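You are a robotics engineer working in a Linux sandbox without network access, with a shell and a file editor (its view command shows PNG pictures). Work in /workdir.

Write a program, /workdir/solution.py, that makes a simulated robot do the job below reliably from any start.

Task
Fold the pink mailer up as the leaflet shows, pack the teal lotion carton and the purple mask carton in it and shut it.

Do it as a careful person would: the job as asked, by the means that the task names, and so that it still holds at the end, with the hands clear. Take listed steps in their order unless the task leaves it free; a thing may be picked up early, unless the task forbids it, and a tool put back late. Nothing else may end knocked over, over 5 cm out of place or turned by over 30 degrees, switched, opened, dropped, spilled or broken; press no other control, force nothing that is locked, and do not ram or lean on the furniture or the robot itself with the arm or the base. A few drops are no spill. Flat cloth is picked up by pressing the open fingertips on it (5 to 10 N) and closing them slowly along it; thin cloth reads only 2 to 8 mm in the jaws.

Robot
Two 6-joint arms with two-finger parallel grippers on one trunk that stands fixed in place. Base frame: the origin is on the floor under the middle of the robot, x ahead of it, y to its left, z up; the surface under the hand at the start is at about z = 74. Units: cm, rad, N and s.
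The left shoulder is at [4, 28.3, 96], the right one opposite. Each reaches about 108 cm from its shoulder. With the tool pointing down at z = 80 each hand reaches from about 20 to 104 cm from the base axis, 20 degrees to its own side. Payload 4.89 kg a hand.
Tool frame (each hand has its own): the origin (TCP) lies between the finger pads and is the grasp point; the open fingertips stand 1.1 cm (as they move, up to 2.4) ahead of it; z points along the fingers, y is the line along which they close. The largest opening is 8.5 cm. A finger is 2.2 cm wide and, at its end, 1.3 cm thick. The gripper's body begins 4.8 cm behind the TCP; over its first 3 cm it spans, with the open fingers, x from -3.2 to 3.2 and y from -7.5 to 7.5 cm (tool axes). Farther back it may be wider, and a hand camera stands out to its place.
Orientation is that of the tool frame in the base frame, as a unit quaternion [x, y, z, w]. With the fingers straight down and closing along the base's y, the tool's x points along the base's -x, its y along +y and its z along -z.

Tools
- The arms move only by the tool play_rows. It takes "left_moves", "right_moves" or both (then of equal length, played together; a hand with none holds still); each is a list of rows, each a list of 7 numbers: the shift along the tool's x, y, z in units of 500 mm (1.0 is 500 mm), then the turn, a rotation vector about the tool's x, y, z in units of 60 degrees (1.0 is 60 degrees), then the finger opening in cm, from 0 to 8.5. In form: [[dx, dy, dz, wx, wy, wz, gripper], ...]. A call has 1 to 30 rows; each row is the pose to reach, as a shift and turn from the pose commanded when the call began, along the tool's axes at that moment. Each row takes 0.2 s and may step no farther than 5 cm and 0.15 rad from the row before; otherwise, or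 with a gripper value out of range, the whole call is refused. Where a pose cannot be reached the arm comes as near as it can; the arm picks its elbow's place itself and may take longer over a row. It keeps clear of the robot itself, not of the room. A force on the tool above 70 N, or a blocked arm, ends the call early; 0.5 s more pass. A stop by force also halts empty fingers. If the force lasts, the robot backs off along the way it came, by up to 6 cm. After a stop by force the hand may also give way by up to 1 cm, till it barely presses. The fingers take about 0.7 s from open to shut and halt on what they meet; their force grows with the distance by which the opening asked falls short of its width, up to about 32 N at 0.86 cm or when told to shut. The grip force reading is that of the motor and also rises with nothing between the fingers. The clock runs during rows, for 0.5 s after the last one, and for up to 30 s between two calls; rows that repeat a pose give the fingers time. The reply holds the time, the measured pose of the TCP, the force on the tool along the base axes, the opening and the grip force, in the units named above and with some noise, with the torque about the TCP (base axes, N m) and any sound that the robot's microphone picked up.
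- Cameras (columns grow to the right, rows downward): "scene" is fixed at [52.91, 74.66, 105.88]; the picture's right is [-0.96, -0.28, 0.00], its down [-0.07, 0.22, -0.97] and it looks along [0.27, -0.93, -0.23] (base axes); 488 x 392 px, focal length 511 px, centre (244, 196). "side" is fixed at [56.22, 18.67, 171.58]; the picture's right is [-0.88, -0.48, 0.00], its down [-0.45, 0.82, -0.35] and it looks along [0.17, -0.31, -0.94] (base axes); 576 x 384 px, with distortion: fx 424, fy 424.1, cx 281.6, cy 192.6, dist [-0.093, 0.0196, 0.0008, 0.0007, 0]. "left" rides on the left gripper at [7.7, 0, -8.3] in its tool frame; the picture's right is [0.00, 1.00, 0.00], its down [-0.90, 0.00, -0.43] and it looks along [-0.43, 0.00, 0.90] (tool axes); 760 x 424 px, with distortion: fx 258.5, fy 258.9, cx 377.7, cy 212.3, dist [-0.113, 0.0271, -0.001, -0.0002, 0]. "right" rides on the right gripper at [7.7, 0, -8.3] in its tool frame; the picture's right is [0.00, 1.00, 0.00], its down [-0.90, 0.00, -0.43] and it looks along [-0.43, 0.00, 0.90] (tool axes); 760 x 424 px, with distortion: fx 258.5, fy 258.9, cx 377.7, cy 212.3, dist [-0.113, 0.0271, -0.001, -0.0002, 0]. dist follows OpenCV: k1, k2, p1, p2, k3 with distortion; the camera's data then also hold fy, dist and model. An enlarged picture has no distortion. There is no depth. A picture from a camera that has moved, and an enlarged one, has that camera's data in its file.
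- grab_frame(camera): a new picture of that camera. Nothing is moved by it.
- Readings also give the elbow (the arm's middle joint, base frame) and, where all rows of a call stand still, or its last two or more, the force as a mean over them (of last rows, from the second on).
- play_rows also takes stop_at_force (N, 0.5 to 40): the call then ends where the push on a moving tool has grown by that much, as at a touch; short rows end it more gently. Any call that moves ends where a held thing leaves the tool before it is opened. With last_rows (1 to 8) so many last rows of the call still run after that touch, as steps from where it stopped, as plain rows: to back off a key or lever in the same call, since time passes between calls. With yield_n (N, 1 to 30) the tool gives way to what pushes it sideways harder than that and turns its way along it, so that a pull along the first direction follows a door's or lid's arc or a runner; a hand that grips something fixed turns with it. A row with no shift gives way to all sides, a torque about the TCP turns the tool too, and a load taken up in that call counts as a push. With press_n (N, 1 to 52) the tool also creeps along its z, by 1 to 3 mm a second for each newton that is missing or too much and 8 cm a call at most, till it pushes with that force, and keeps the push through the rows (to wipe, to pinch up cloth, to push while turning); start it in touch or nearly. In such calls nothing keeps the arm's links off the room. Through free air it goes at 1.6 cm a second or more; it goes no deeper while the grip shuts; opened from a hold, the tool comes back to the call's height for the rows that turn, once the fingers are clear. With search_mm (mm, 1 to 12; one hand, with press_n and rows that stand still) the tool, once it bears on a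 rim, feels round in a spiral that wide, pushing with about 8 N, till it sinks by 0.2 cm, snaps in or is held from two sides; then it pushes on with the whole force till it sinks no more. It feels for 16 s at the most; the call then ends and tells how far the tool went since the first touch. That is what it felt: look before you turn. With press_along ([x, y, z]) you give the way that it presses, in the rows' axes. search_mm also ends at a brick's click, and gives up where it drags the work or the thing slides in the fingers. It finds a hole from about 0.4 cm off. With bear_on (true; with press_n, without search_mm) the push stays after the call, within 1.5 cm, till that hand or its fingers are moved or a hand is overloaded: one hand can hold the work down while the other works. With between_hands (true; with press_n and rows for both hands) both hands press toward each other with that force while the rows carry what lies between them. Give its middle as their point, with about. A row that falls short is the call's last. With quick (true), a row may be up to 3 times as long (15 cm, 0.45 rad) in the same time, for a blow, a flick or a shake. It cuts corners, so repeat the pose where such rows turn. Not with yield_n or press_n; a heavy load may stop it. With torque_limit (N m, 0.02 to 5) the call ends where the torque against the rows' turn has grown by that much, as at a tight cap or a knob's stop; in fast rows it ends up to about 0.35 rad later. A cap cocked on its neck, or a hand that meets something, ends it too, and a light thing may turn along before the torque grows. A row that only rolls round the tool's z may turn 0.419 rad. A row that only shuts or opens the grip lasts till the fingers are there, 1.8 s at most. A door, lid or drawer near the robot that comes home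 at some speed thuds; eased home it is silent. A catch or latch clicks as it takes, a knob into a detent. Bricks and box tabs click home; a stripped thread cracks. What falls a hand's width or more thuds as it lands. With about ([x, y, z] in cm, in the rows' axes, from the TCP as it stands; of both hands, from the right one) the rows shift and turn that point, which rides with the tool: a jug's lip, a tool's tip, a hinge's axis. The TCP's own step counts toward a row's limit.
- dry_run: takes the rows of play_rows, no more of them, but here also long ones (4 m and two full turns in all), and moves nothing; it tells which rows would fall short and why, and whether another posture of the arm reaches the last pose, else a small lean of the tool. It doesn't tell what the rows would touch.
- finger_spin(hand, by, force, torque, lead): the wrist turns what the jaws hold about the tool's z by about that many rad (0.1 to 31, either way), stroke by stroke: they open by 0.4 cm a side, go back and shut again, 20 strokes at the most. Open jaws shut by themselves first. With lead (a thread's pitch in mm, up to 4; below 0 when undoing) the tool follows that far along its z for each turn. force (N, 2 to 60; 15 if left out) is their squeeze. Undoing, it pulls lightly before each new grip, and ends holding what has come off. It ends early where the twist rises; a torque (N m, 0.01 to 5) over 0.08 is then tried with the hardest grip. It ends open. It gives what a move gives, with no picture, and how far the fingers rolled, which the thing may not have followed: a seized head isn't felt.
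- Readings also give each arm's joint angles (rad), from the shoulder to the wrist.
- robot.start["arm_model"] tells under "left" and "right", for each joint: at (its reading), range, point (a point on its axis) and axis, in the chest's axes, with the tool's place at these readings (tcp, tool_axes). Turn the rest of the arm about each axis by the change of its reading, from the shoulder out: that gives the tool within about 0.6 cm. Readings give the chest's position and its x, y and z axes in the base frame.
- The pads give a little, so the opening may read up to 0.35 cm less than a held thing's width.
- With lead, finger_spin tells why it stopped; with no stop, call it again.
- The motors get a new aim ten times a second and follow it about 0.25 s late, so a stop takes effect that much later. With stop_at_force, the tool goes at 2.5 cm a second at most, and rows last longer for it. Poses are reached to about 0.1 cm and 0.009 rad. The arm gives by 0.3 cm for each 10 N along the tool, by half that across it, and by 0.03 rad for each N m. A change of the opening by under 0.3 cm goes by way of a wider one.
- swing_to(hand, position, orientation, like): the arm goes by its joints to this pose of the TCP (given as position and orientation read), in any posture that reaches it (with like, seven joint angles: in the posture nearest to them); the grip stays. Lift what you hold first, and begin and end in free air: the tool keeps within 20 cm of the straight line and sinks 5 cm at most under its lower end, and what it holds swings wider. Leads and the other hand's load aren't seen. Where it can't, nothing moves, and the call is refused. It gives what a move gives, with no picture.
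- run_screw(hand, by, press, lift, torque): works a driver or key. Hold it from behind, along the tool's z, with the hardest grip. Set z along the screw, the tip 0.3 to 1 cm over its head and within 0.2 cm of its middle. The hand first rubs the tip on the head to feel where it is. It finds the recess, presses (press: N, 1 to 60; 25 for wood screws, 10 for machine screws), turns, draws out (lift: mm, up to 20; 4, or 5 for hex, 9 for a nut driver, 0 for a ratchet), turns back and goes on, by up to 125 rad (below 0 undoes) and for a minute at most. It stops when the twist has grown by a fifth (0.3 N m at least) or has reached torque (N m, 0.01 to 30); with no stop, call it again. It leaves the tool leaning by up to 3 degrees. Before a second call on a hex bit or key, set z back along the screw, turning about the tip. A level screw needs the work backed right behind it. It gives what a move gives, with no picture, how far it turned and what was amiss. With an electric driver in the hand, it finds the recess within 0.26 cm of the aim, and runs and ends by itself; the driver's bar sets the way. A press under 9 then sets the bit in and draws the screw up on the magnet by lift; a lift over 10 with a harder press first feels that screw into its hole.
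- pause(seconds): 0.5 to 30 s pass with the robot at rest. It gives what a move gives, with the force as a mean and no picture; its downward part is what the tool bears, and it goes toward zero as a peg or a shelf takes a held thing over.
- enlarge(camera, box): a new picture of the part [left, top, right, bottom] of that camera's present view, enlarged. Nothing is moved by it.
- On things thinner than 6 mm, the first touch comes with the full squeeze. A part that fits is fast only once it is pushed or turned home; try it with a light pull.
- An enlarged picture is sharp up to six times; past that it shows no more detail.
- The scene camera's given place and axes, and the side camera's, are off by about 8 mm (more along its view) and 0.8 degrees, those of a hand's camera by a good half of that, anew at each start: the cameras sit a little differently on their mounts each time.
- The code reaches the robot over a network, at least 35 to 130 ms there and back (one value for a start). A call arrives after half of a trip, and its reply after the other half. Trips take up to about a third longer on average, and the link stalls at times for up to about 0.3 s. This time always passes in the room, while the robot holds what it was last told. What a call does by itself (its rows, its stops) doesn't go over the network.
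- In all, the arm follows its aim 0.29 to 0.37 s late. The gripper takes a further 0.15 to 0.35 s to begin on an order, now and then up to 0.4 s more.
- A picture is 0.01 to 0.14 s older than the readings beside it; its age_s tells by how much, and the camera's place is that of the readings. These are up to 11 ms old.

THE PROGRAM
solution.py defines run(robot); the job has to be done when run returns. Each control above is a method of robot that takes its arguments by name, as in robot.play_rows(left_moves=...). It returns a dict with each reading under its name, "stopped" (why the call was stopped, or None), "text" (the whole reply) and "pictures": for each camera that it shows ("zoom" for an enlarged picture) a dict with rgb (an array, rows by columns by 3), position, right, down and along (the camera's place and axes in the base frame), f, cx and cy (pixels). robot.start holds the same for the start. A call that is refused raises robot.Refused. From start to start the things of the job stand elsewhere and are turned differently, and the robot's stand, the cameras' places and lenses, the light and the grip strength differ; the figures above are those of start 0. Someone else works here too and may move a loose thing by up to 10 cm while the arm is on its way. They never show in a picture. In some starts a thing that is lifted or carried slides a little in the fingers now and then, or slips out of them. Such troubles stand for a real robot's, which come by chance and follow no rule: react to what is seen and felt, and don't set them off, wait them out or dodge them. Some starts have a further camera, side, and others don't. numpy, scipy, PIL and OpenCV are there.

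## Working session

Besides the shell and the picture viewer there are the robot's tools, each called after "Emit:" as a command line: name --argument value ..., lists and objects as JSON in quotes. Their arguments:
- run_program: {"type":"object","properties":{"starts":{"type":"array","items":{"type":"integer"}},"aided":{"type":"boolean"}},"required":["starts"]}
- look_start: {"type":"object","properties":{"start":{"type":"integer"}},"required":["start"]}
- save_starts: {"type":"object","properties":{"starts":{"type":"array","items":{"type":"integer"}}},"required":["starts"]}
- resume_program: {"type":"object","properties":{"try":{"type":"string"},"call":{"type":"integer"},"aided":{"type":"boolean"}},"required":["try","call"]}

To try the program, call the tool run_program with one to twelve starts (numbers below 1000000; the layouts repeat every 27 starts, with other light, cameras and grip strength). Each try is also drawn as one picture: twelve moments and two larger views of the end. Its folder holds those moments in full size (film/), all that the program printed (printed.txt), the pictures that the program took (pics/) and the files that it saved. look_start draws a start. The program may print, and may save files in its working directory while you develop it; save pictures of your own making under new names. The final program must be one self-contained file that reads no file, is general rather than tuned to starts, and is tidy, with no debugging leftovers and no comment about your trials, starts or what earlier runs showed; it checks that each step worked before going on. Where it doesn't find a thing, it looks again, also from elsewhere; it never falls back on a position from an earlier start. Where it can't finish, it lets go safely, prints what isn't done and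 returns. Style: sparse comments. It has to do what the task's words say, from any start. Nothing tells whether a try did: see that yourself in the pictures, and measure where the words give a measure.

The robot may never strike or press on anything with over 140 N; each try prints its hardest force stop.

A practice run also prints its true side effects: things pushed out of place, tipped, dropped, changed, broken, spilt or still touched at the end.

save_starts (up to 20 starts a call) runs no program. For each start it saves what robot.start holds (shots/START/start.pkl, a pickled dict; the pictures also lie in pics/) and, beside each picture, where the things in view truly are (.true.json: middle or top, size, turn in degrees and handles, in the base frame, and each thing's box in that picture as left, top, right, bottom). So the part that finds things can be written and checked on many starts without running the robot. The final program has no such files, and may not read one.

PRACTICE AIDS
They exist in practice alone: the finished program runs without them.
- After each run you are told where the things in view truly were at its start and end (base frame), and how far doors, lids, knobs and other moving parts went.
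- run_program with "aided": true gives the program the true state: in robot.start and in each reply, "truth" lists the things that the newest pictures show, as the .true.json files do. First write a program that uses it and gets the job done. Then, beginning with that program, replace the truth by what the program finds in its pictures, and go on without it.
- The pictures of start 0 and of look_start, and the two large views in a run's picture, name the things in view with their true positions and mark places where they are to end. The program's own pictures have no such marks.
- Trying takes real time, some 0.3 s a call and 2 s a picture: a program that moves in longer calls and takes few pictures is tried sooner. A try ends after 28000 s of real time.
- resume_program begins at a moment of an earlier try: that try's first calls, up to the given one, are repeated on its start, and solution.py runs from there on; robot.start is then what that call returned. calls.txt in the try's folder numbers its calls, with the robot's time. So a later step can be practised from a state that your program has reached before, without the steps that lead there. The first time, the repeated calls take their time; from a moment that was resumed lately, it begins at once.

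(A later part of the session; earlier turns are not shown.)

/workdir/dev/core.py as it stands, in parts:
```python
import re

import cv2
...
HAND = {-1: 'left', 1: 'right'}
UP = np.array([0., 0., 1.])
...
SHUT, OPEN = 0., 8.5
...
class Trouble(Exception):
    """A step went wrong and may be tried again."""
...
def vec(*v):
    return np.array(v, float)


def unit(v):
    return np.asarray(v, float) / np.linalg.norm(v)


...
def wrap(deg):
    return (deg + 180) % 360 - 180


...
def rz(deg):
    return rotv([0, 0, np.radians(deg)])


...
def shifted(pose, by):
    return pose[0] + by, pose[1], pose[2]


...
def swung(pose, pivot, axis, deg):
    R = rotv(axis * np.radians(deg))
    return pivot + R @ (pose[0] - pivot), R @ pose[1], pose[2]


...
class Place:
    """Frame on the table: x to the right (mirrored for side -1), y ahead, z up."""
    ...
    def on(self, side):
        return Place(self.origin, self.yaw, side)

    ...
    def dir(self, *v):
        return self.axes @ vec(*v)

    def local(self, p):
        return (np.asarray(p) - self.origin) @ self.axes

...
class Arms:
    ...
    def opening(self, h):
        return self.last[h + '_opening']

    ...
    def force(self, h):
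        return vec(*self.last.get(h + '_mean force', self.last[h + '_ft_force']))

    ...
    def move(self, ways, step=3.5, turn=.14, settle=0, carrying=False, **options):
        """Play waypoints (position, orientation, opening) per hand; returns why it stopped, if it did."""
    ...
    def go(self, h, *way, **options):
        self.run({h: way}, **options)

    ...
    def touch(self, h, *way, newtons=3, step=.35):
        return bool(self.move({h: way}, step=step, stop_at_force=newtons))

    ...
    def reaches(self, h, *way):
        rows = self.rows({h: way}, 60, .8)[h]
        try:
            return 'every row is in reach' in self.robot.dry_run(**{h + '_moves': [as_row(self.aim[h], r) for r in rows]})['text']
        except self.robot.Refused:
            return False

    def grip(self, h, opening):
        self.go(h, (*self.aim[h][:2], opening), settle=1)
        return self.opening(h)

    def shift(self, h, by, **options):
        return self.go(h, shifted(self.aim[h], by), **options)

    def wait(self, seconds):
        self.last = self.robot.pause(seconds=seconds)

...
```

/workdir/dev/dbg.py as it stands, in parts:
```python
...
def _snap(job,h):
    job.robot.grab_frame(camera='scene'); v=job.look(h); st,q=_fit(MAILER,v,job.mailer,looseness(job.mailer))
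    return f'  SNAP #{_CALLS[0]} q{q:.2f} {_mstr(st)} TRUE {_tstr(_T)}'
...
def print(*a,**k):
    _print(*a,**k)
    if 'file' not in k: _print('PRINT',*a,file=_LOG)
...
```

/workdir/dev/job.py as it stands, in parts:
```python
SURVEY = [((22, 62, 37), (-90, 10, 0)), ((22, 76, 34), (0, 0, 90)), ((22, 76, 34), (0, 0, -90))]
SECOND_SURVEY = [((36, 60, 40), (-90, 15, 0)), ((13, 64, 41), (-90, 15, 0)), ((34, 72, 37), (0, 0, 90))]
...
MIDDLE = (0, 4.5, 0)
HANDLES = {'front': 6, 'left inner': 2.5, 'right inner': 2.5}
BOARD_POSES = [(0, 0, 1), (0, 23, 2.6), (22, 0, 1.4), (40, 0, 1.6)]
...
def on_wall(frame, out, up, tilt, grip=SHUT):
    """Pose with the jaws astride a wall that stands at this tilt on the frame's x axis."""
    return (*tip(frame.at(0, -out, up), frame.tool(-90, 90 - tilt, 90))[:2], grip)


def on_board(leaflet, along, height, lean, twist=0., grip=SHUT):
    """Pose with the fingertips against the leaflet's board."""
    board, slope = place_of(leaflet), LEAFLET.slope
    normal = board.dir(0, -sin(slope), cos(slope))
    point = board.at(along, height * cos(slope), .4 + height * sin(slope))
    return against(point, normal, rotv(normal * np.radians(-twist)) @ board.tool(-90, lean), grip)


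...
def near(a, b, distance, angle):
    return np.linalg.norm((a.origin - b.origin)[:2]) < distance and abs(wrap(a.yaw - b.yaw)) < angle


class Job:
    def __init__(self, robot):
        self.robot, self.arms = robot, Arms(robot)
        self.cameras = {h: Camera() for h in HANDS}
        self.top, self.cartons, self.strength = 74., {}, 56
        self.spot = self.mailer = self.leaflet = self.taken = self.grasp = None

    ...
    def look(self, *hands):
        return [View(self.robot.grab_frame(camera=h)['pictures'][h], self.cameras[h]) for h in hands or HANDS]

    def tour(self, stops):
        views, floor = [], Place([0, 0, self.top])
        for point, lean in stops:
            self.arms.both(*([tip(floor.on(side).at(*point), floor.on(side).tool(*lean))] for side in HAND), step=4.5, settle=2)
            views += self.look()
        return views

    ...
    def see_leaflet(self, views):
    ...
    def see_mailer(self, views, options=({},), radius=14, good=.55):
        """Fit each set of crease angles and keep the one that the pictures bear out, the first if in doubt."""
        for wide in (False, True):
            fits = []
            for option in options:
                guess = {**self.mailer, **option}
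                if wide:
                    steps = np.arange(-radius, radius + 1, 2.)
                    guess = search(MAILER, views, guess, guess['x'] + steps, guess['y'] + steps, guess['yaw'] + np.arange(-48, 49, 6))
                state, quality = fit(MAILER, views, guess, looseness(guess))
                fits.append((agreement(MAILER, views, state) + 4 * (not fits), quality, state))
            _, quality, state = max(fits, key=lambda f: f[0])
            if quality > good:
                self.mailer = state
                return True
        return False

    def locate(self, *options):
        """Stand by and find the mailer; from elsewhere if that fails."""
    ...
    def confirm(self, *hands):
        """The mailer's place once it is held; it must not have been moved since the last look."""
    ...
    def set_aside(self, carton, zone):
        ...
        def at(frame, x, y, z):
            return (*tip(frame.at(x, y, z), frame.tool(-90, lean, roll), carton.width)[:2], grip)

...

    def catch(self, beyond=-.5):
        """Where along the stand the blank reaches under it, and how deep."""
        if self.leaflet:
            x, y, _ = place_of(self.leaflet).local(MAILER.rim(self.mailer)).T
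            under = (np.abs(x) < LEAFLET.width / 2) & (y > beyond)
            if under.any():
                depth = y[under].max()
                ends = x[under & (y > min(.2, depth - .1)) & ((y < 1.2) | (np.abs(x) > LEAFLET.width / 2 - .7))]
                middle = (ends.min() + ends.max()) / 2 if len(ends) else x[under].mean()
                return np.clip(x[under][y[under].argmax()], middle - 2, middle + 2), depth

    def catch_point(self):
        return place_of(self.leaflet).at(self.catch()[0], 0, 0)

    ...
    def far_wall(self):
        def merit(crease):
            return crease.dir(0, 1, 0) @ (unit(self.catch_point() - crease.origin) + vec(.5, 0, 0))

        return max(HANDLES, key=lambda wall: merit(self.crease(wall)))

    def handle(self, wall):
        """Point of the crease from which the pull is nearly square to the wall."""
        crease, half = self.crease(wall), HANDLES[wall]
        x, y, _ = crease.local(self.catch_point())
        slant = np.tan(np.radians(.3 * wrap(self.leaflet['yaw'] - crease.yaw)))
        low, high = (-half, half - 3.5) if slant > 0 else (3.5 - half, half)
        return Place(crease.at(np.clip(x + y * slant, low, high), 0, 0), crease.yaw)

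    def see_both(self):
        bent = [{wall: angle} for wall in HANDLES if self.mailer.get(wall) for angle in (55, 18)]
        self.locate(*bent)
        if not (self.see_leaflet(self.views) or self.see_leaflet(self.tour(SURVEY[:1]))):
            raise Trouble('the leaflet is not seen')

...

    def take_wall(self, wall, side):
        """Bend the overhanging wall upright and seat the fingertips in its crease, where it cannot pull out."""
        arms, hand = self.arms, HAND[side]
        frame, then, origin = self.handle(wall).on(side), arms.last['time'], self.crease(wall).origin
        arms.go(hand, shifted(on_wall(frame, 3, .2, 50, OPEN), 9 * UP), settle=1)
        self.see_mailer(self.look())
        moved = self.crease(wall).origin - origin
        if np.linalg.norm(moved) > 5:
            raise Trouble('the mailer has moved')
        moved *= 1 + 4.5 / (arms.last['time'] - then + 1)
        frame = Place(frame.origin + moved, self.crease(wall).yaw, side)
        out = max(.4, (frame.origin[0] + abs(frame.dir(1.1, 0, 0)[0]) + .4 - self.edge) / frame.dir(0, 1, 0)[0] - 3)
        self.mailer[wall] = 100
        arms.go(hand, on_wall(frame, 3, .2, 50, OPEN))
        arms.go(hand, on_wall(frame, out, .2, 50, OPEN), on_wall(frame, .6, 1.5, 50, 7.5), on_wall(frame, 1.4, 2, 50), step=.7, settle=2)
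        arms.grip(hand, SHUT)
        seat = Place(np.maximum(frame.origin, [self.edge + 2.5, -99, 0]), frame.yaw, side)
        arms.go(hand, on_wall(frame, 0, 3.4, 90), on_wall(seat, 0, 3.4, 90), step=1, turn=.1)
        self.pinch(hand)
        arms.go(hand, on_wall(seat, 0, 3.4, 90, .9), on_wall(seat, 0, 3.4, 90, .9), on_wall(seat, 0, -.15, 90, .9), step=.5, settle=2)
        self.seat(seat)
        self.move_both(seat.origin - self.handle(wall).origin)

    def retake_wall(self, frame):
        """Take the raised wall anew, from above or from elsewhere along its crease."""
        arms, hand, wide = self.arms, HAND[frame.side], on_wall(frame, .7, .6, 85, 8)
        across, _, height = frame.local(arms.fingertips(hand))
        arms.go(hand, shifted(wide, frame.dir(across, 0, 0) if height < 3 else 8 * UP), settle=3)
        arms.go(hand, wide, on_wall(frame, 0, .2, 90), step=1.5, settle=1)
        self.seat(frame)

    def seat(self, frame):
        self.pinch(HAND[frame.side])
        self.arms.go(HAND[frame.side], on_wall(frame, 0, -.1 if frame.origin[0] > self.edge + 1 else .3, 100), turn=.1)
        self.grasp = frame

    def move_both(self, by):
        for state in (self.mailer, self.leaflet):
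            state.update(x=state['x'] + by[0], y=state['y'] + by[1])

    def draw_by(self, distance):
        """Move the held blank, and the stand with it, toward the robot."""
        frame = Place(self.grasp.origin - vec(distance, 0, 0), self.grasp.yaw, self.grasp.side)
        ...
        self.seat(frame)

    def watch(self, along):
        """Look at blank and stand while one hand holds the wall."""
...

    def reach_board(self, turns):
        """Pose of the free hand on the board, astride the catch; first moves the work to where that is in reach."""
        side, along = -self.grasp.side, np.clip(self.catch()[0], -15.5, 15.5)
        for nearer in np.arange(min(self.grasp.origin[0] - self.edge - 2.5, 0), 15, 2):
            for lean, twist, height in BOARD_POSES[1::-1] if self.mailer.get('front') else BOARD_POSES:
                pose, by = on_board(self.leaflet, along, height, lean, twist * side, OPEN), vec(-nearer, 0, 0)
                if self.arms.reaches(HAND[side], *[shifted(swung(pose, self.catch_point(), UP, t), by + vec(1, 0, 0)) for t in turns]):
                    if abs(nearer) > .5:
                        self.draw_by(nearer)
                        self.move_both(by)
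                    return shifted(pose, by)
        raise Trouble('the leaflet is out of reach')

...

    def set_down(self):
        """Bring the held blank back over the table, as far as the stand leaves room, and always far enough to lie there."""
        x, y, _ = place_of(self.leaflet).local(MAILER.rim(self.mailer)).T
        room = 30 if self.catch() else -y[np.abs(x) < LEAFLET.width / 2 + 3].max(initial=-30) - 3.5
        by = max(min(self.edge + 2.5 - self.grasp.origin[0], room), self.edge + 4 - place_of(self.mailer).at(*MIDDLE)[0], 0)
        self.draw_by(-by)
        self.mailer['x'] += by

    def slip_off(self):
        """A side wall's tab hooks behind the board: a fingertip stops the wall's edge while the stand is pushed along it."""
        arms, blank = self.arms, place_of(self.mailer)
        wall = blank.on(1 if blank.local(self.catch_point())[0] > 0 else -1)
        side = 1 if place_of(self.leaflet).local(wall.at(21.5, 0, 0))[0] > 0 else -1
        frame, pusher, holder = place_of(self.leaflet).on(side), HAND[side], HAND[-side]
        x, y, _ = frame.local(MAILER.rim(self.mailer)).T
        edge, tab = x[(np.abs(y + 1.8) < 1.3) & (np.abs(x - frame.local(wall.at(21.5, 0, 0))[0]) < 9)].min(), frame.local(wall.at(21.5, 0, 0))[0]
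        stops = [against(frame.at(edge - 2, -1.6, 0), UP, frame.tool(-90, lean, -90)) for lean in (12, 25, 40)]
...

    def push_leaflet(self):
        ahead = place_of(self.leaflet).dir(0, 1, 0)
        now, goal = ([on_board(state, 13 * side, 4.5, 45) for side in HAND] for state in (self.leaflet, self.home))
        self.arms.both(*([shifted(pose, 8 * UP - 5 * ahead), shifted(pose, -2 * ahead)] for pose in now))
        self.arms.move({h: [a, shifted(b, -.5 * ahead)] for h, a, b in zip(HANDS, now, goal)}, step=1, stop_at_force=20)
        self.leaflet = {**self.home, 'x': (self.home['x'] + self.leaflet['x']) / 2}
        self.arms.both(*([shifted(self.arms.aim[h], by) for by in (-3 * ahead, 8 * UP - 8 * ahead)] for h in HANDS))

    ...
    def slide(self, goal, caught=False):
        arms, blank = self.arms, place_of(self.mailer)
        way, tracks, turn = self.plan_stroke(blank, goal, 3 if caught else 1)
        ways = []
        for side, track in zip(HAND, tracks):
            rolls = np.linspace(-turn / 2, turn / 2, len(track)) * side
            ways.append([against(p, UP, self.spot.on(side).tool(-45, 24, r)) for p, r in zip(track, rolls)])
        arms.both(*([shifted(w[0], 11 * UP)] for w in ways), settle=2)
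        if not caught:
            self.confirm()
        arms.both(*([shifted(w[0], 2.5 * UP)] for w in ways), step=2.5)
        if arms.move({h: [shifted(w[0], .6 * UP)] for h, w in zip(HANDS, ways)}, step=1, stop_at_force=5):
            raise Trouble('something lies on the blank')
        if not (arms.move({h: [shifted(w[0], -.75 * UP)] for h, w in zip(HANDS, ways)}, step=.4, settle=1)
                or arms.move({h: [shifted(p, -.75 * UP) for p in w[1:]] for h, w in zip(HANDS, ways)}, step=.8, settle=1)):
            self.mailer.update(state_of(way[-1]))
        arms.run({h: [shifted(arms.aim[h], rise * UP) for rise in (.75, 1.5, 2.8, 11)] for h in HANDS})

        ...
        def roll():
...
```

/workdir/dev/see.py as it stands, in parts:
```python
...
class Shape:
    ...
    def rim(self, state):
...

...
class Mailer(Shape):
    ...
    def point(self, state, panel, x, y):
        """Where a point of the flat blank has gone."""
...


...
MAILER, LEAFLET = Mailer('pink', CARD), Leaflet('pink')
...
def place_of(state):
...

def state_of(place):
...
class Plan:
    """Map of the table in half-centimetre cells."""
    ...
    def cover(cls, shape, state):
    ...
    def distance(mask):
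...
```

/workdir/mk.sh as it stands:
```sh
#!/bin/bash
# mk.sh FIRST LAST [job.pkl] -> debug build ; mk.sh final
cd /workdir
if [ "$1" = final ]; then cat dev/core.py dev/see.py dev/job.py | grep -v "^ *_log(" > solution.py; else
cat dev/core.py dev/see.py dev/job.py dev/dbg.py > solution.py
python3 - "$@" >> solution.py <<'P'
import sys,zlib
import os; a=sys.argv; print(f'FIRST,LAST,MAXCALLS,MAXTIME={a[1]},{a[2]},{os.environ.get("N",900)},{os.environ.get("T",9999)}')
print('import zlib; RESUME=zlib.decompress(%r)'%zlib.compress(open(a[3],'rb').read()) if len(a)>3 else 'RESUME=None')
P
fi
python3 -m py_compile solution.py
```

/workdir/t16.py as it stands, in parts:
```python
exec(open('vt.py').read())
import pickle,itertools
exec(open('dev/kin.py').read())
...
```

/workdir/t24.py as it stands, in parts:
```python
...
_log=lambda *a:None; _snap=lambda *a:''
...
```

```bash
cd /workdir && cp dev/job.py dev/job_v65.py && python3 - <<'E'
s=open('dev/job.py').read()
def cut(a,b,new):
    global s
    i=s.index(a); j=s.index(b,i); s=s[:i]+new+s[j:]
def rep(a,b):
    global s
    assert s.count(a)==1,(s.count(a),a); s=s.replace(a,b)

rep('''    def catch(self, beyond=-.5):
        """Where along the stand the blank reaches under it, and how deep."""
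        if self.leaflet:
            x, y, _ = place_of(self.leaflet).local(MAILER.rim(self.mailer)).T
''','''    def under_stand(self):
        return place_of(self.leaflet).local(MAILER.rim(self.mailer)).T[:2]

    def catch(self, beyond=-.5):
        """Where along the stand the blank reaches under it, and how deep."""
        if self.mailer.get('left inner') or self.mailer.get('right inner'):
            beyond = -1.6
        if self.leaflet:
            x, y = self.under_stand()
''')
cut('    def see_both(self):','    def take_wall(','''    def near_end(self, wall):
        crease = self.crease(wall)
        return Place(crease.at(-HANDLES[wall] * np.clip(8 * crease.dir(1, 0, 0)[0], -1, 1), 0, 0), crease.yaw)

    def see_both(self):
        bent = [{wall: angle} for wall in HANDLES if self.mailer.get(wall) for angle in (55, 18)]
        self.locate(*bent)
        if not self.see_leaflet(self.views):
            self.leaflet = None
            if not any(self.see_leaflet(self.tour(stops)) for stops in (SURVEY[:1], SECOND_SURVEY)):
                self.leaflet = dict(self.home)
                raise Trouble('the leaflet is not seen')

    def track(self, point):
        """A caught blank may creep by itself: look again and note how fast this point of it goes."""
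        before, then = point(), self.seen
        if self.see_mailer(self.look()):
            self.speed = (point() - before) / (self.seen - then + .5)
        if np.linalg.norm(self.speed) > 1:
            self.speed = np.zeros(3)
            raise Trouble('the mailer has moved')

    def shortfall(self, wall):
        end = self.near_end(wall)
        return end.at(0, -2.4, 0)[0] + abs(end.dir(1.1, 0, 0)[0]) + .5 - self.edge + 5 * self.speed[0]

    def draw_out(self, wall):
        """Slide the blank, and the stand with it, until the wall overhangs the table."""
        x, y = Plan.local(place_of(self.leaflet))
        both = Plan.cover(MAILER, self.mailer) | (np.abs(x) < LEAFLET.width / 2) & (y > 0) & (y < LEAFLET.depth)
        swept = np.any([np.roll(both, -cells, 1) for cells in range(0, 2 * int(max(self.shortfall(wall), 0)) + 8, 2)], axis=0)
        for carton, state in list(self.cartons.items()):
            if swept[Plan.cover(carton, state)].any():
                self.set_aside(carton, Plan.distance(swept) < 3)
        for extra in range(3, 11):
            _log('  NOTE draw', wall, self.catch() and round(self.shortfall(wall), 1), self.speed[:2])
            if not self.catch() or self.shortfall(wall) < 0:
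                return
            blank = place_of(self.mailer)
            self.slide(Place(blank.origin - vec(1.1 * self.shortfall(wall) + extra + 14 * max(self.speed[0], 0), 0, 0), blank.yaw), caught=True)
            self.leaflet['x'] += (self.mailer['x'] - blank.origin[0]) / 2
            self.see_both()
        raise Trouble('the blank does not slide')

''')
cut('        frame, then, origin = self.handle(wall).on(side)','        out = max(.4,','''        arms.go(hand, shifted(on_wall(self.near_end(wall).on(side), 3, .2, 50, OPEN), 9 * UP + 3 * self.speed), step=4.5, settle=1)
        self.track(lambda: self.crease(wall).origin)
        frame = Place(self.near_end(wall).origin + 4 * self.speed, self.crease(wall).yaw, side)
''')
rep("self.move_both(seat.origin - self.handle(wall).origin)","self.move_both(seat.origin - self.near_end(wall).origin)")
cut('    def reach_board(','    def set_down(','''    def reach_board(self, along, turns):
        """Pose of the free hand on the board; first moves the work to where that is in reach."""
        side = -self.grasp.side
        for nearer in np.arange(min(self.grasp.origin[0] - self.edge - 2.5, 0), 15, 2):
            for lean, twist, height in BOARD_POSES[1::-1] if self.mailer.get('front') else BOARD_POSES:
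                pose, by = on_board(self.leaflet, along, height, lean, twist * side, OPEN), vec(-nearer, 0, 0)
                if self.arms.reaches(HAND[side], *[shifted(swung(pose, self.catch_point(), UP, t), by + vec(1, 0, 0)) for t in turns]):
                    if abs(nearer) > .5:
                        self.draw_by(nearer)
                        self.move_both(by)
                    return shifted(pose, by)
        raise Trouble('the leaflet is out of reach')

    def strain(self, along, slant, twists=(), dwells=()):
        """Draw the held wall back while the free hand stops the board, turned to within this slant of the pull."""
        arms, holder, hand = self.arms, HAND[self.grasp.side], HAND[-self.grasp.side]
        ahead, way = place_of(self.leaflet).dir(0, 1, 0), unit((self.catch_point() - self.grasp.origin) * [1, 1, 0])
        square = np.degrees(np.arcsin(np.cross(ahead, way)[2]))
        goals = [square - np.clip(square, -slant, slant)] + [square + k * np.sign(square) for k in twists]
        pose = self.reach_board(along, (0, *goals[-2:], *goals[1:2]))
        catch, held, limit, dwells = self.catch_point(), shifted(arms.aim[holder], .3 * UP), min(max(self.catch()[1], 1) + 5.5, 10), list(dwells)
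        arms.go(hand, shifted(pose, 6 * UP - ahead), shifted(pose, -1.2 * ahead))
        arms.touch(hand, shifted(pose, 1.5 * ahead), step=.5)
        stop, turn, drawn, step, phase, pulls = arms.aim[hand], 0, 0, 1.4, 0, []
        while len(pulls) < 30 and drawn < limit and (phase < len(goals) or dwells):
            goal = goals[min(phase, len(goals) - 1)]
            turn, drawn = turn + np.clip(goal - turn, -8, 8), drawn + step
            stopped = arms.move({holder: [shifted(held, -drawn * way)], hand: [swung(stop, catch, UP, turn)]}, step=.7, turn=.1, settle=2)
            pulls.append(arms.force(holder) @ way)
            _log(f"  PULL {turn:.0f} {turn:.0f}:{drawn - pulls[-1] / 16:.1f} P{pulls[-1]:.0f},{arms.force(hand) @ way:.0f},{arms.force(hand) @ np.cross(UP, way):.0f},{arms.force(hand)[2]:.0f} g{arms.opening(holder):.2f} M{arms.last[hand + '_moment'][2]:.1f} A{arms.force(holder) @ np.cross(UP, way):.0f}", stopped or '')
            if stopped or arms.opening(holder) > .7:
                self.strength = np.clip(pulls[-1], self.strength - 8, self.strength - 2).clip(30)
            if stopped or not .1 < arms.opening(holder) < 1.3 or len(pulls) > 2 and max(pulls[-2:]) < 5:
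                break
            wanted = min(self.strength, 44 + 5 * phase if twists else 99, pulls[-1] if arms.opening(holder) > .6 else 99)
            if 0 < phase < len(goals) and abs(arms.last[hand + '_moment'][2]) > .036 * pulls[-1] > .9:
                goals[phase] = goal = turn
            if turn == goal and (pulls[-1] > wanted - 5 or twists and (phase or len(pulls) > 6)):
                phase += 1
                if dwells:
                    arms.wait(dwells.pop())
            step = np.clip((wanted - arms.force(holder) @ way) / 16, -.6, 1.1 if pulls[-1] < 22 else .9 if twists else .45)
        _log(_snap(self, holder))
        by, ahead = (max(arms.force(holder) @ way, 0) / 16 * way + arms.aim[holder][0] - held[0]) * [1, 1, 0], rz(turn) @ ahead
        arms.go(holder, shifted(held, by), step=1)
        arms.go(hand, shifted(arms.aim[hand], -1.2 * ahead), shifted(arms.aim[hand], 7 * UP - ahead), step=2)
        self.grasp = Place(self.grasp.origin + by, self.grasp.yaw, self.grasp.side)
        self.mailer.update(state_of(Place(place_of(self.mailer).origin + by, self.mailer['yaw'])))
        self.leaflet.update(state_of(Place(catch + rz(turn * .6) @ (place_of(self.leaflet).origin - catch), self.leaflet['yaw'] + turn * .6)))

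    def work_loose(self, wall, levers):
        """Twisting walks the card out; under the stand's corner it only creeps; a hooked tab needs leverage."""
        (along, depth), (x, y) = self.catch(), self.under_stand()
        if wall != 'front' and depth < .4:
            tab = place_of(self.leaflet).local(self.crease(wall).at(0, 37, 0))[0]
            lever = -self.grasp.side * next(levers)
            _log('  NOTE lever', round(tab, 1), lever)
            self.strain(tab + (lever if abs(tab + lever) < 21 else -lever), 90, dwells=(2, 2))
        elif ((np.abs(np.abs(x) - LEAFLET.width / 2) < .5) & (y > 0)).any():
            _log('  NOTE creep')
            self.strain(np.clip(along, -14.5, 14.5), 27, dwells=(15,) * 8)
        else:
            self.strain(np.clip(along, -15.5, 15.5), 11, twists=(14, -14, 14, -14, 0))

    def pull_free(self):
        """One hand holds the blank by the wall opposite the catch while the other works the stand off it."""
        arms, wall = self.arms, next((wall for wall in HANDLES if self.mailer.get(wall)), self.far_wall())
        raised = self.mailer.get(wall, 0) > 35
        if not raised:
            self.draw_out(wall)
        if not self.catch():
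            return
        along, depths, levers = self.catch()[0], [], itertools.cycle((11, 15, 19))
        side = 1 if .8 * place_of(self.leaflet).at(along, -14, 0)[1] > self.handle(wall).origin[1] else -1
        if raised:
            self.retake_wall(self.handle(wall).on(side))
            self.mailer[wall] = 100
        else:
            self.take_wall(wall, side)
        while True:
            self.watch(along)
            _log('  NOTE held', HAND[side], 't', round(arms.last['time']), self.grasp.origin[:2].round(), self.crease(wall).local(self.grasp.origin)[:2].round(1), 'skew', round(wrap(self.leaflet['yaw'] - self.crease(wall).yaw)), self.catch() and self.crease(wall).local(self.catch_point())[:2].round(1), 'str', round(self.strength))
            if not self.catch() or len(depths) > 7 and self.catch()[1] > depths[-7] - .4:
                break
            along = self.catch()[0]
            depths.append(self.catch()[1])
            if not near(self.handle(wall), self.grasp, 2, 7) or not .15 < arms.opening(HAND[side]) < .6:
                self.retake_wall(self.handle(wall).on(side))
                _log('  NOTE regrip')
            self.work_loose(wall, levers)
        if self.grasp.origin[0] < self.edge + 1:
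            self.set_down()
        arms.grip(HAND[side], 8)
        arms.shift(HAND[side], 12 * UP)

''')
rep("        x, y, _ = place_of(self.leaflet).local(MAILER.rim(self.mailer)).T\n        room =","        x, y = self.under_stand()\n        room =")
cut('    def slip_off(','    def push_leaflet(','')
rep('''        if not caught:
            self.confirm()
''','''        if caught:
            self.track(lambda: place_of(self.mailer).at(*MIDDLE))
            lead = place_of(self.mailer).origin - blank.origin + 4 * self.speed
            ways = [[shifted(p, lead * (1 - k / (len(w) - 1))) for k, p in enumerate(w)] for w in ways]
        else:
            self.confirm()
''')
rep('''                self.mailer = state
                return True''','''                self.mailer, self.seen = state, self.arms.last['time']
                return True''')
rep("self.top, self.cartons, self.strength = 74., {}, 56","self.top, self.cartons, self.strength, self.speed, self.seen = 74., {}, 56, np.zeros(3), 0.")
open('dev/job.py','w').write(s)
c=open('dev/core.py').read()
if 'itertools' not in c: open('dev/core.py','w').write(c.replace('import re\n','import itertools\nimport re\n',1))
E
grep -n "def set_aside" -A22 dev/job.py; grep -n "free_blank" -B8 -A12 dev/job.py | sed -n 28,80p; cat t24.py | head -50
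```

```text
283:    def set_aside(self, carton, zone):
284-        try:
285-            self.park(carton, zone)
286-        except Trouble as trouble:
287-            print(f'move the {carton.name} aside: {trouble}')
288-            self.retreat()
289-        self.locate()
290-        self.see_leaflet(self.views)
291-        self.find_carton(carton, self.views)
292-
293-    def clear_way(self):
294-        """Move aside each carton that is in the way or too far off for packing."""
295-        for carton in self.cartons:
296-            def clear():
297-                state = self.cartons[carton]
298-                return (Plan.distance(self.work_zone())[Plan.cover(carton, state)].min() > .5
299-                        and self.choose_grasp(carton, state, [carton.lean]))
300-
301-            if not clear():
302-                self.persist(f'move the {carton.name} aside', lambda: self.set_aside(carton, self.work_zone()), clear, 4)
303-
304-    def put_in(self, carton):
305-        """The teal carton goes on the floor against the back wall, the purple one across it."""
687-
688-        def stroke():
689-            if self.catch(.6):
690:                self.free_blank()
691-            self.clear_way()
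692-            self.slide(self.reversed)
693-
694:        self.free_blank()
695-        if not in_place():
696-            self.persist('slide the blank to the edge', stroke, in_place, 8)
697-
698-    def carry(self):
699-        """Carry the mailer by its upright tuck flap to where its front wall overhangs the table."""
700-        arms, box, goal = self.arms, place_of(self.mailer), self.spot
701-        side = -1 if box.origin[1] > 0 else 1
702-        hand, turn = HAND[side], wrap(goal.yaw - box.yaw)
703-        if abs(turn) > 150 and turn * side > 0:
704-            turn -= 360 * side
705-        rolls = [wrap(box.yaw + k) for k in (0, 180)]
706-        R = rz(min(rolls, key=lambda r: max(abs(r), abs(r + turn)) - .3 * side * r)) @ DOWN
__name__='x'; exec(open('mock.py').read())
L=pickle.load(open('leaflets.pkl','rb'))
_log=lambda *a:None; _snap=lambda *a:''
class M(Mock):
    def play_rows(s,**k):
        r=super().play_rows(**k); r['time']=s.t; return r
for s in (4,14,18):
    T=things(s); m=T['pink mailer']; r=M(s); j=Job(r); j.edge=layout(s)[0]
    j.mailer=dict(x=m['centre'][0],y=m['centre'][1],z=74,yaw=m['yaw']); j.leaflet=dict(L[s],z=74); j.home=dict(j.leaflet)
    j.spot=Place([j.edge+7.6,0,74],-90); j.reversed=Place([72.5,0,74],90); j.clutter=Plan.x<0
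    j.cartons={c:dict(x=T[c.name]['centre'][0],y=T[c.name]['centre'][1],z=74,yaw=T[c.name]['yaw']) for c in (TEAL,PURPLE)}
    Job.see_mailer=lambda j,v,o=({},),radius=0,good=0: j.mailer.update(o[-1] if j.mailer.get('_f') else o[0]) or True
    Job.see_carton=lambda *a: True; Job.look=lambda j,*h:[None]; Job.see_leaflet=lambda *a:True
    fl=Job.flatten
    j.flatten=lambda w:(fl(j,w),j.mailer.update(_f=1))
    j.mailer.update({j.far_wall(): 40}); j.move_both(vec(89-j.catch_point()[0],0,0)); j.slip_off(); print(s,r.t)
    try: j.pull_free()
    except (SystemExit,Trouble) as e: print(repr(e),r.t)
```

```bash
cd /workdir && N=330 T=420 ./mk.sh 0 1 && python3 - <<'E'
s=open('t24.py').read()
s=s.replace("for s in (4,14,18):","for s in (4,13,18,22):").replace("    j.mailer.update({j.far_wall(): 40}); j.move_both(vec(89-j.catch_point()[0],0,0)); j.slip_off(); print(s,r.t)\n","")
s=s.replace("j.mailer.update(o[-1] if j.mailer.get('_f') else o[0]) or True","j.mailer.update(o[-1] if j.mailer.get('_f') else o[0]) or True")
open('t24.py','w').write(s)
E
timeout 300 python3 t24.py 2>&1 | tail -12
```

```text
(no output)
```

Emit:
run_program --starts '[4,14,31,41,13,40,17,18,22,49,0,23]' --aided true

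```text
start 4: the program crashed; ended at 421 s after 280 calls; force stops 0; side effects: care box left side is still touched; care box left inner is still touched; picture: runs/066_start4/film.png
truly, at the start (base frame, cm): pink mailer middle [73.4, -2.7, 74.2], turned -25.0 degrees; teal lotion carton middle [73.1, 35.2, 74.9], turned -97.0 degrees; pink mailer inside top [73.6, -2.4, 74.4], turned -25.0 degrees; purple mask carton middle [79.9, -31.2, 74.9], turned 82.0 degrees; pink mailer left lid wing middle [71.4, 16.2, 74.3], turned to -0.0 degrees (shut 90.0, open 0.0); pink mailer left back ear middle [67.2, 9.2, 74.3], turned to -0.0 degrees (shut 90.0, open 0.0); pink mailer left inner wall middle [56.7, 5.2, 74.3], turned to 0.0 degrees (shut 90.0, open 0.0); pink mailer left wall top middle [59.6, 3.8, 74.2], turned to 0.1 degrees (shut 90.0, open 0.0); pink mailer left outer wall middle [62.7, 2.4, 74.2], turned to 0.1 degrees (shut 90.0, open 0.0); pink mailer lid middle [80.4, 12.0, 74.3], turned to -0.5 degrees (shut 90.0, open 0.0); pink mailer back wall middle [77.0, 4.7, 74.3], turned to -1.1 degrees (shut 90.0, open 0.0); pink mailer front wall middle [69.9, -10.1, 74.2], turned to 1.1 degrees (shut 90.0, open 0.0); pink mailer tuck flap middle [83.7, 18.9, 74.2], turned to 0.0 degrees (shut 90.0, open 0.0); pink mailer left front ear middle [60.3, -5.4, 74.2], turned to 0.2 degrees (shut 90.0, open 0.0); clamp bar middle [73.0, 44.8, 75.4], turned 0.0 degrees; pink mailer right front ear middle [79.7, -14.6, 74.2], turned to 0.2 degrees (shut 90.0, open 0.0)
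truly, at the end (base frame, cm): pink mailer middle [70.7, -0.7, 74.2], turned -13.0 degrees; teal lotion carton middle [73.1, 35.2, 74.9], turned -97.0 degrees; pink mailer inside top [70.8, -0.3, 74.3], turned -13.0 degrees; purple mask carton middle [68.3, -24.9, 74.9], turned 46.0 degrees; pink mailer left inner wall middle [56.0, 2.7, 77.2], turned to 93.2 degrees (shut 90.0, open 0.0); pink mailer left wall top middle [55.8, 2.8, 74.2], turned to 6.7 degrees (shut 90.0, open 0.0); pink mailer left outer wall middle [59.1, 2.0, 74.2], turned to 0.0 degrees (shut 90.0, open 0.0); pink mailer left back ear middle [62.1, 9.6, 74.2], turned to 0.2 degrees (shut 90.0, open 0.0); pink mailer right front ear middle [79.4, -11.0, 74.2], turned to 0.6 degrees (shut 90.0, open 0.0); pink mailer left front ear middle [58.4, -6.1, 74.2], turned to 0.1 degrees (shut 90.0, open 0.0); pink mailer right inner wall middle [88.8, -4.9, 74.4], turned to 2.9 degrees (shut 90.0, open 0.0); pink mailer right wall top middle [85.6, -4.2, 74.2], turned to 1.5 degrees (shut 90.0, open 0.0); mailer leaflet middle [100.0, -11.6, 87.4], turned -103.0 degrees; pink mailer right outer wall middle [82.3, -3.4, 74.1], turned to -0.0 degrees (shut 90.0, open 0.0); pink mailer left lid wing middle [64.7, 17.4, 74.2], turned to 0.2 degrees (shut 90.0, open 0.0); pink mailer back wall middle [72.6, 7.3, 74.2], turned to 0.0 degrees (shut 90.0, open 0.0)
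truly, parts that move: pink mailer left lid wing turns from 90 (shut) to 0 (open) degrees: -0 at the start, -0 to 0.3 on the way, 0.2 at the end; pink mailer left back ear turns from 90 (shut) to 0 (open) degrees: -0 at the start, -0 to 0.3 on the way, 0.2 at the end; pink mailer left inner wall turns from 90 (shut) to 0 (open) degrees: 0 at the start, 0 to 99 on the way, 93.2 at the end; pink mailer left wall top turns from 90 (shut) to 0 (open) degrees: 0.1 at the start, 0 to 12.4 on the way, 6.7 at the end; pink mailer left outer wall turns from 90 (shut) to 0 (open) degrees: 0.1 at the start, -3 to 5.5 on the way, 0 at the end; pink mailer lid turns from 90 (shut) to 0 (open) degrees: -0.5 at the start, -0.5 to 0.1 on the way, -0 at the end; pink mailer back wall turns from 90 (shut) to 0 (open) degrees: -1.1 at the start, -1.3 to 1.1 on the way, 0 at the end; pink mailer front wall turns from 90 (shut) to 0 (open) degrees: 1.1 at the start, -0.2 to 1.2 on the way, 0.4 at the end
call limit

start 14: the program crashed; ended at 335 s after 331 calls; force stops 0; side effects: care box right inner is still touched; care leaflet is still touched; picture: runs/066_start14/film.png
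truly, at the start (base frame, cm): pink mailer middle [81.1, 16.7, 74.2], turned 160.0 degrees; teal lotion carton middle [88.4, 36.0, 74.9], turned -43.0 degrees; pink mailer inside top [80.9, 16.3, 74.3], turned 160.0 degrees; purple mask carton middle [98.8, -16.2, 74.9], turned -4.0 degrees; pink mailer right inner wall middle [63.6, 23.1, 74.2], turned to -0.0 degrees (shut 90.0, open 0.0); pink mailer right wall top middle [66.7, 22.0, 74.2], turned to -0.0 degrees (shut 90.0, open 0.0); pink mailer right front ear middle [73.8, 27.9, 74.2], turned to -0.0 degrees (shut 90.0, open 0.0); pink mailer right outer wall middle [69.9, 20.8, 74.2], turned to -0.0 degrees (shut 90.0, open 0.0); pink mailer right back ear middle [68.2, 12.8, 74.2], turned to 0.1 degrees (shut 90.0, open 0.0); pink mailer front wall middle [83.9, 24.3, 74.2], turned to -0.2 degrees (shut 90.0, open 0.0); clamp bar middle [83.0, 59.8, 75.4], turned 0.0 degrees; pink mailer right lid wing middle [66.1, 4.9, 74.2], turned to 0.1 degrees (shut 90.0, open 0.0)
truly, at the end (base frame, cm): pink mailer middle [78.4, 25.3, 74.2], turned 154.0 degrees; teal lotion carton middle [85.8, 41.1, 74.9], turned -45.0 degrees; pink mailer inside top [78.2, 24.9, 74.3], turned 154.0 degrees; purple mask carton middle [98.5, -20.1, 74.9], turned 9.0 degrees; pink mailer right inner wall middle [64.8, 32.1, 77.1], turned to 94.5 degrees (shut 90.0, open 0.0); pink mailer right wall top middle [64.7, 32.1, 74.2], turned to 4.9 degrees (shut 90.0, open 0.0); pink mailer right outer wall middle [67.7, 30.6, 74.2], turned to -0.0 degrees (shut 90.0, open 0.0); pink mailer right front ear middle [72.3, 37.3, 74.2], turned to 0.0 degrees (shut 90.0, open 0.0); pink mailer right back ear middle [65.1, 22.9,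 74.2], turned to 0.2 degrees (shut 90.0, open 0.0); pink mailer left lid wing middle [80.0, 6.3, 74.2], turned to 1.1 degrees (shut 90.0, open 0.0); pink mailer left back ear middle [84.4, 13.3, 74.2], turned to 0.5 degrees (shut 90.0, open 0.0); pink mailer left inner wall middle [95.0, 17.0, 74.4], turned to 4.4 degrees (shut 90.0, open 0.0); pink mailer front wall middle [82.0, 32.6, 74.2], turned to 0.4 degrees (shut 90.0, open 0.0); mailer leaflet middle [105.6, 10.4, 87.4], turned -116.0 degrees; pink mailer left wall top middle [92.0, 18.5, 74.1], turned to 0.0 degrees (shut 90.0, open 0.0); pink mailer left outer wall middle [89.0, 20.0, 74.1], turned to -0.0 degrees (shut 90.0, open 0.0)
truly, parts that move: pink mailer right inner wall turns from 90 (shut) to 0 (open) degrees: -0 at the start, -0 to 101.7 on the way, 94.5 at the end; pink mailer right wall top turns from 90 (shut) to 0 (open) degrees: -0 at the start, -0.8 to 12.4 on the way, 4.9 at the end; pink mailer right front ear turns from 90 (shut) to 0 (open) degrees: -0 at the start, -0.5 to 0.8 on the way, 0 at the end; pink mailer right outer wall turns from 90 (shut) to 0 (open) degrees: -0 at the start, -2.2 to 6.4 on the way, -0 at the end; pink mailer right back ear turns from 90 (shut) to 0 (open) degrees: 0.1 at the start, 0.1 to 0.5 on the way, 0.2 at the end; pink mailer front wall turns from 90 (shut) to 0 (open) degrees: -0.2 at the start, -0.8 to 1.4 on the way, 0.4 at the end; pink mailer right lid wing turns from 90 (shut) to 0 (open) degrees: 0.1 at the start, 0.1 to 0.4 on the way, 0.2 at the end; pink mailer tuck flap turns from 90 (shut) to 0 (open) degrees: 0 at the start, -0.5 to 0.6 on the way, 0.5 at the end
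call limit

start 31: the program crashed; ended at 421 s after 276 calls; force stops 0; side effects: care box left inner is still touched; care leaflet is still touched; picture: runs/066_start31/film.png
truly, at the start (base frame, cm): pink mailer middle [73.5, -2.7, 74.2], turned -25.0 degrees; teal lotion carton middle [73.1, 35.2, 74.9], turned -97.0 degrees; pink mailer inside top [73.6, -2.4, 74.4], turned -25.0 degrees; purple mask carton middle [79.9, -31.2, 74.9], turned 82.0 degrees; clamp bar middle [73.0, 44.8, 75.4], turned 0.0 degrees; clamp bar middle [73.0, 49.0, 75.4], turned 0.0 degrees; bar rest middle [73.0, 49.0, 74.5], turned 0.0 degrees; clamp bar middle [73.0, 53.2, 75.4], turned 0.0 degrees; pink mailer left lid wing middle [71.5, 16.2, 74.3], turned to -0.0 degrees (shut 90.0, open 0.0); pink mailer tuck flap middle [83.7, 18.9, 74.2], turned to 0.0 degrees (shut 90.0, open 0.0); pink mailer front wall middle [70.0, -10.1, 74.1], turned to 1.1 degrees (shut 90.0, open 0.0); pink mailer left front ear middle [60.3, -5.4, 74.2], turned to 0.2 degrees (shut 90.0, open 0.0); pink mailer right front ear middle [79.7, -14.6, 74.2], turned to 0.2 degrees (shut 90.0, open 0.0); pink mailer lid middle [80.4, 12.0, 74.3], turned to -0.6 degrees (shut 90.0, open 0.0); pink mailer left back ear middle [67.2, 9.2, 74.3], turned to -0.0 degrees (shut 90.0, open 0.0); teal colour bowl middle [65.3, -53.0, 76.6], turned 20.0 degrees
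truly, at the end (base frame, cm): pink mailer middle [69.4, -0.6, 74.5], turned -12.0 degrees; teal lotion carton middle [73.1, 35.2, 74.9], turned -97.0 degrees; pink mailer inside top [69.4, -0.2, 74.6], turned -12.0 degrees; purple mask carton middle [67.5, -23.7, 74.9], turned 42.0 degrees; pink mailer left inner wall middle [54.3, 2.6, 78.0], turned to 84.8 degrees (shut 90.0, open 0.0); pink mailer left wall top middle [54.4, 2.6, 75.0], turned to 6.2 degrees (shut 90.0, open 0.0); pink mailer left outer wall middle [57.7, 1.9, 74.8], turned to 0.8 degrees (shut 90.0, open 0.0); pink mailer left back ear middle [60.5, 9.5, 74.7], turned to 0.3 degrees (shut 90.0, open 0.0); pink mailer left front ear middle [57.2, -6.2, 74.8], turned to 0.2 degrees (shut 90.0, open 0.0); pink mailer left lid wing middle [63.0, 17.4, 74.7], turned to 0.3 degrees (shut 90.0, open 0.0); pink mailer right front ear middle [78.2, -10.7, 74.3], turned to 0.6 degrees (shut 90.0, open 0.0); pink mailer back wall middle [71.1, 7.4, 74.5], turned to -0.4 degrees (shut 90.0, open 0.0); pink mailer front wall middle [67.6, -8.6, 74.5], turned to 1.0 degrees (shut 90.0, open 0.0); pink mailer right inner wall middle [87.5, -4.5, 74.4], turned to 4.9 degrees (shut 90.0, open 0.0); mailer leaflet middle [99.1, -9.5, 87.4], turned -102.0 degrees; pink mailer right wall top middle [84.3, -3.8, 74.1], turned to 0.4 degrees (shut 90.0, open 0.0)
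truly, parts that move: pink mailer left lid wing turns from 90 (shut) to 0 (open) degrees: -0 at the start, -0 to 0.3 on the way, 0.3 at the end; pink mailer tuck flap turns from 90 (shut) to 0 (open) degrees: 0 at the start, 0 to 0.8 on the way, 0.4 at the end; pink mailer front wall turns from 90 (shut) to 0 (open) degrees: 1.1 at the start, -0.2 to 1.2 on the way, 1 at the end; pink mailer left front ear turns from 90 (shut) to 0 (open) degrees: 0.2 at the start, -0.2 to 0.7 on the way, 0.2 at the end; pink mailer right front ear turns from 90 (shut) to 0 (open) degrees: 0.2 at the start, -0.2 to 1.1 on the way, 0.6 at the end; pink mailer lid turns from 90 (shut) to 0 (open) degrees: -0.6 at the start, -0.6 to 0.2 on the way, -0 at the end; pink mailer left back ear turns from 90 (shut) to 0 (open) degrees: -0 at the start, -0 to 0.4 on the way, 0.3 at the end; pink mailer left inner wall turns from 90 (shut) to 0 (open) degrees: 0 at the start, 0 to 98.5 on the way, 84.8 at the end
call limit

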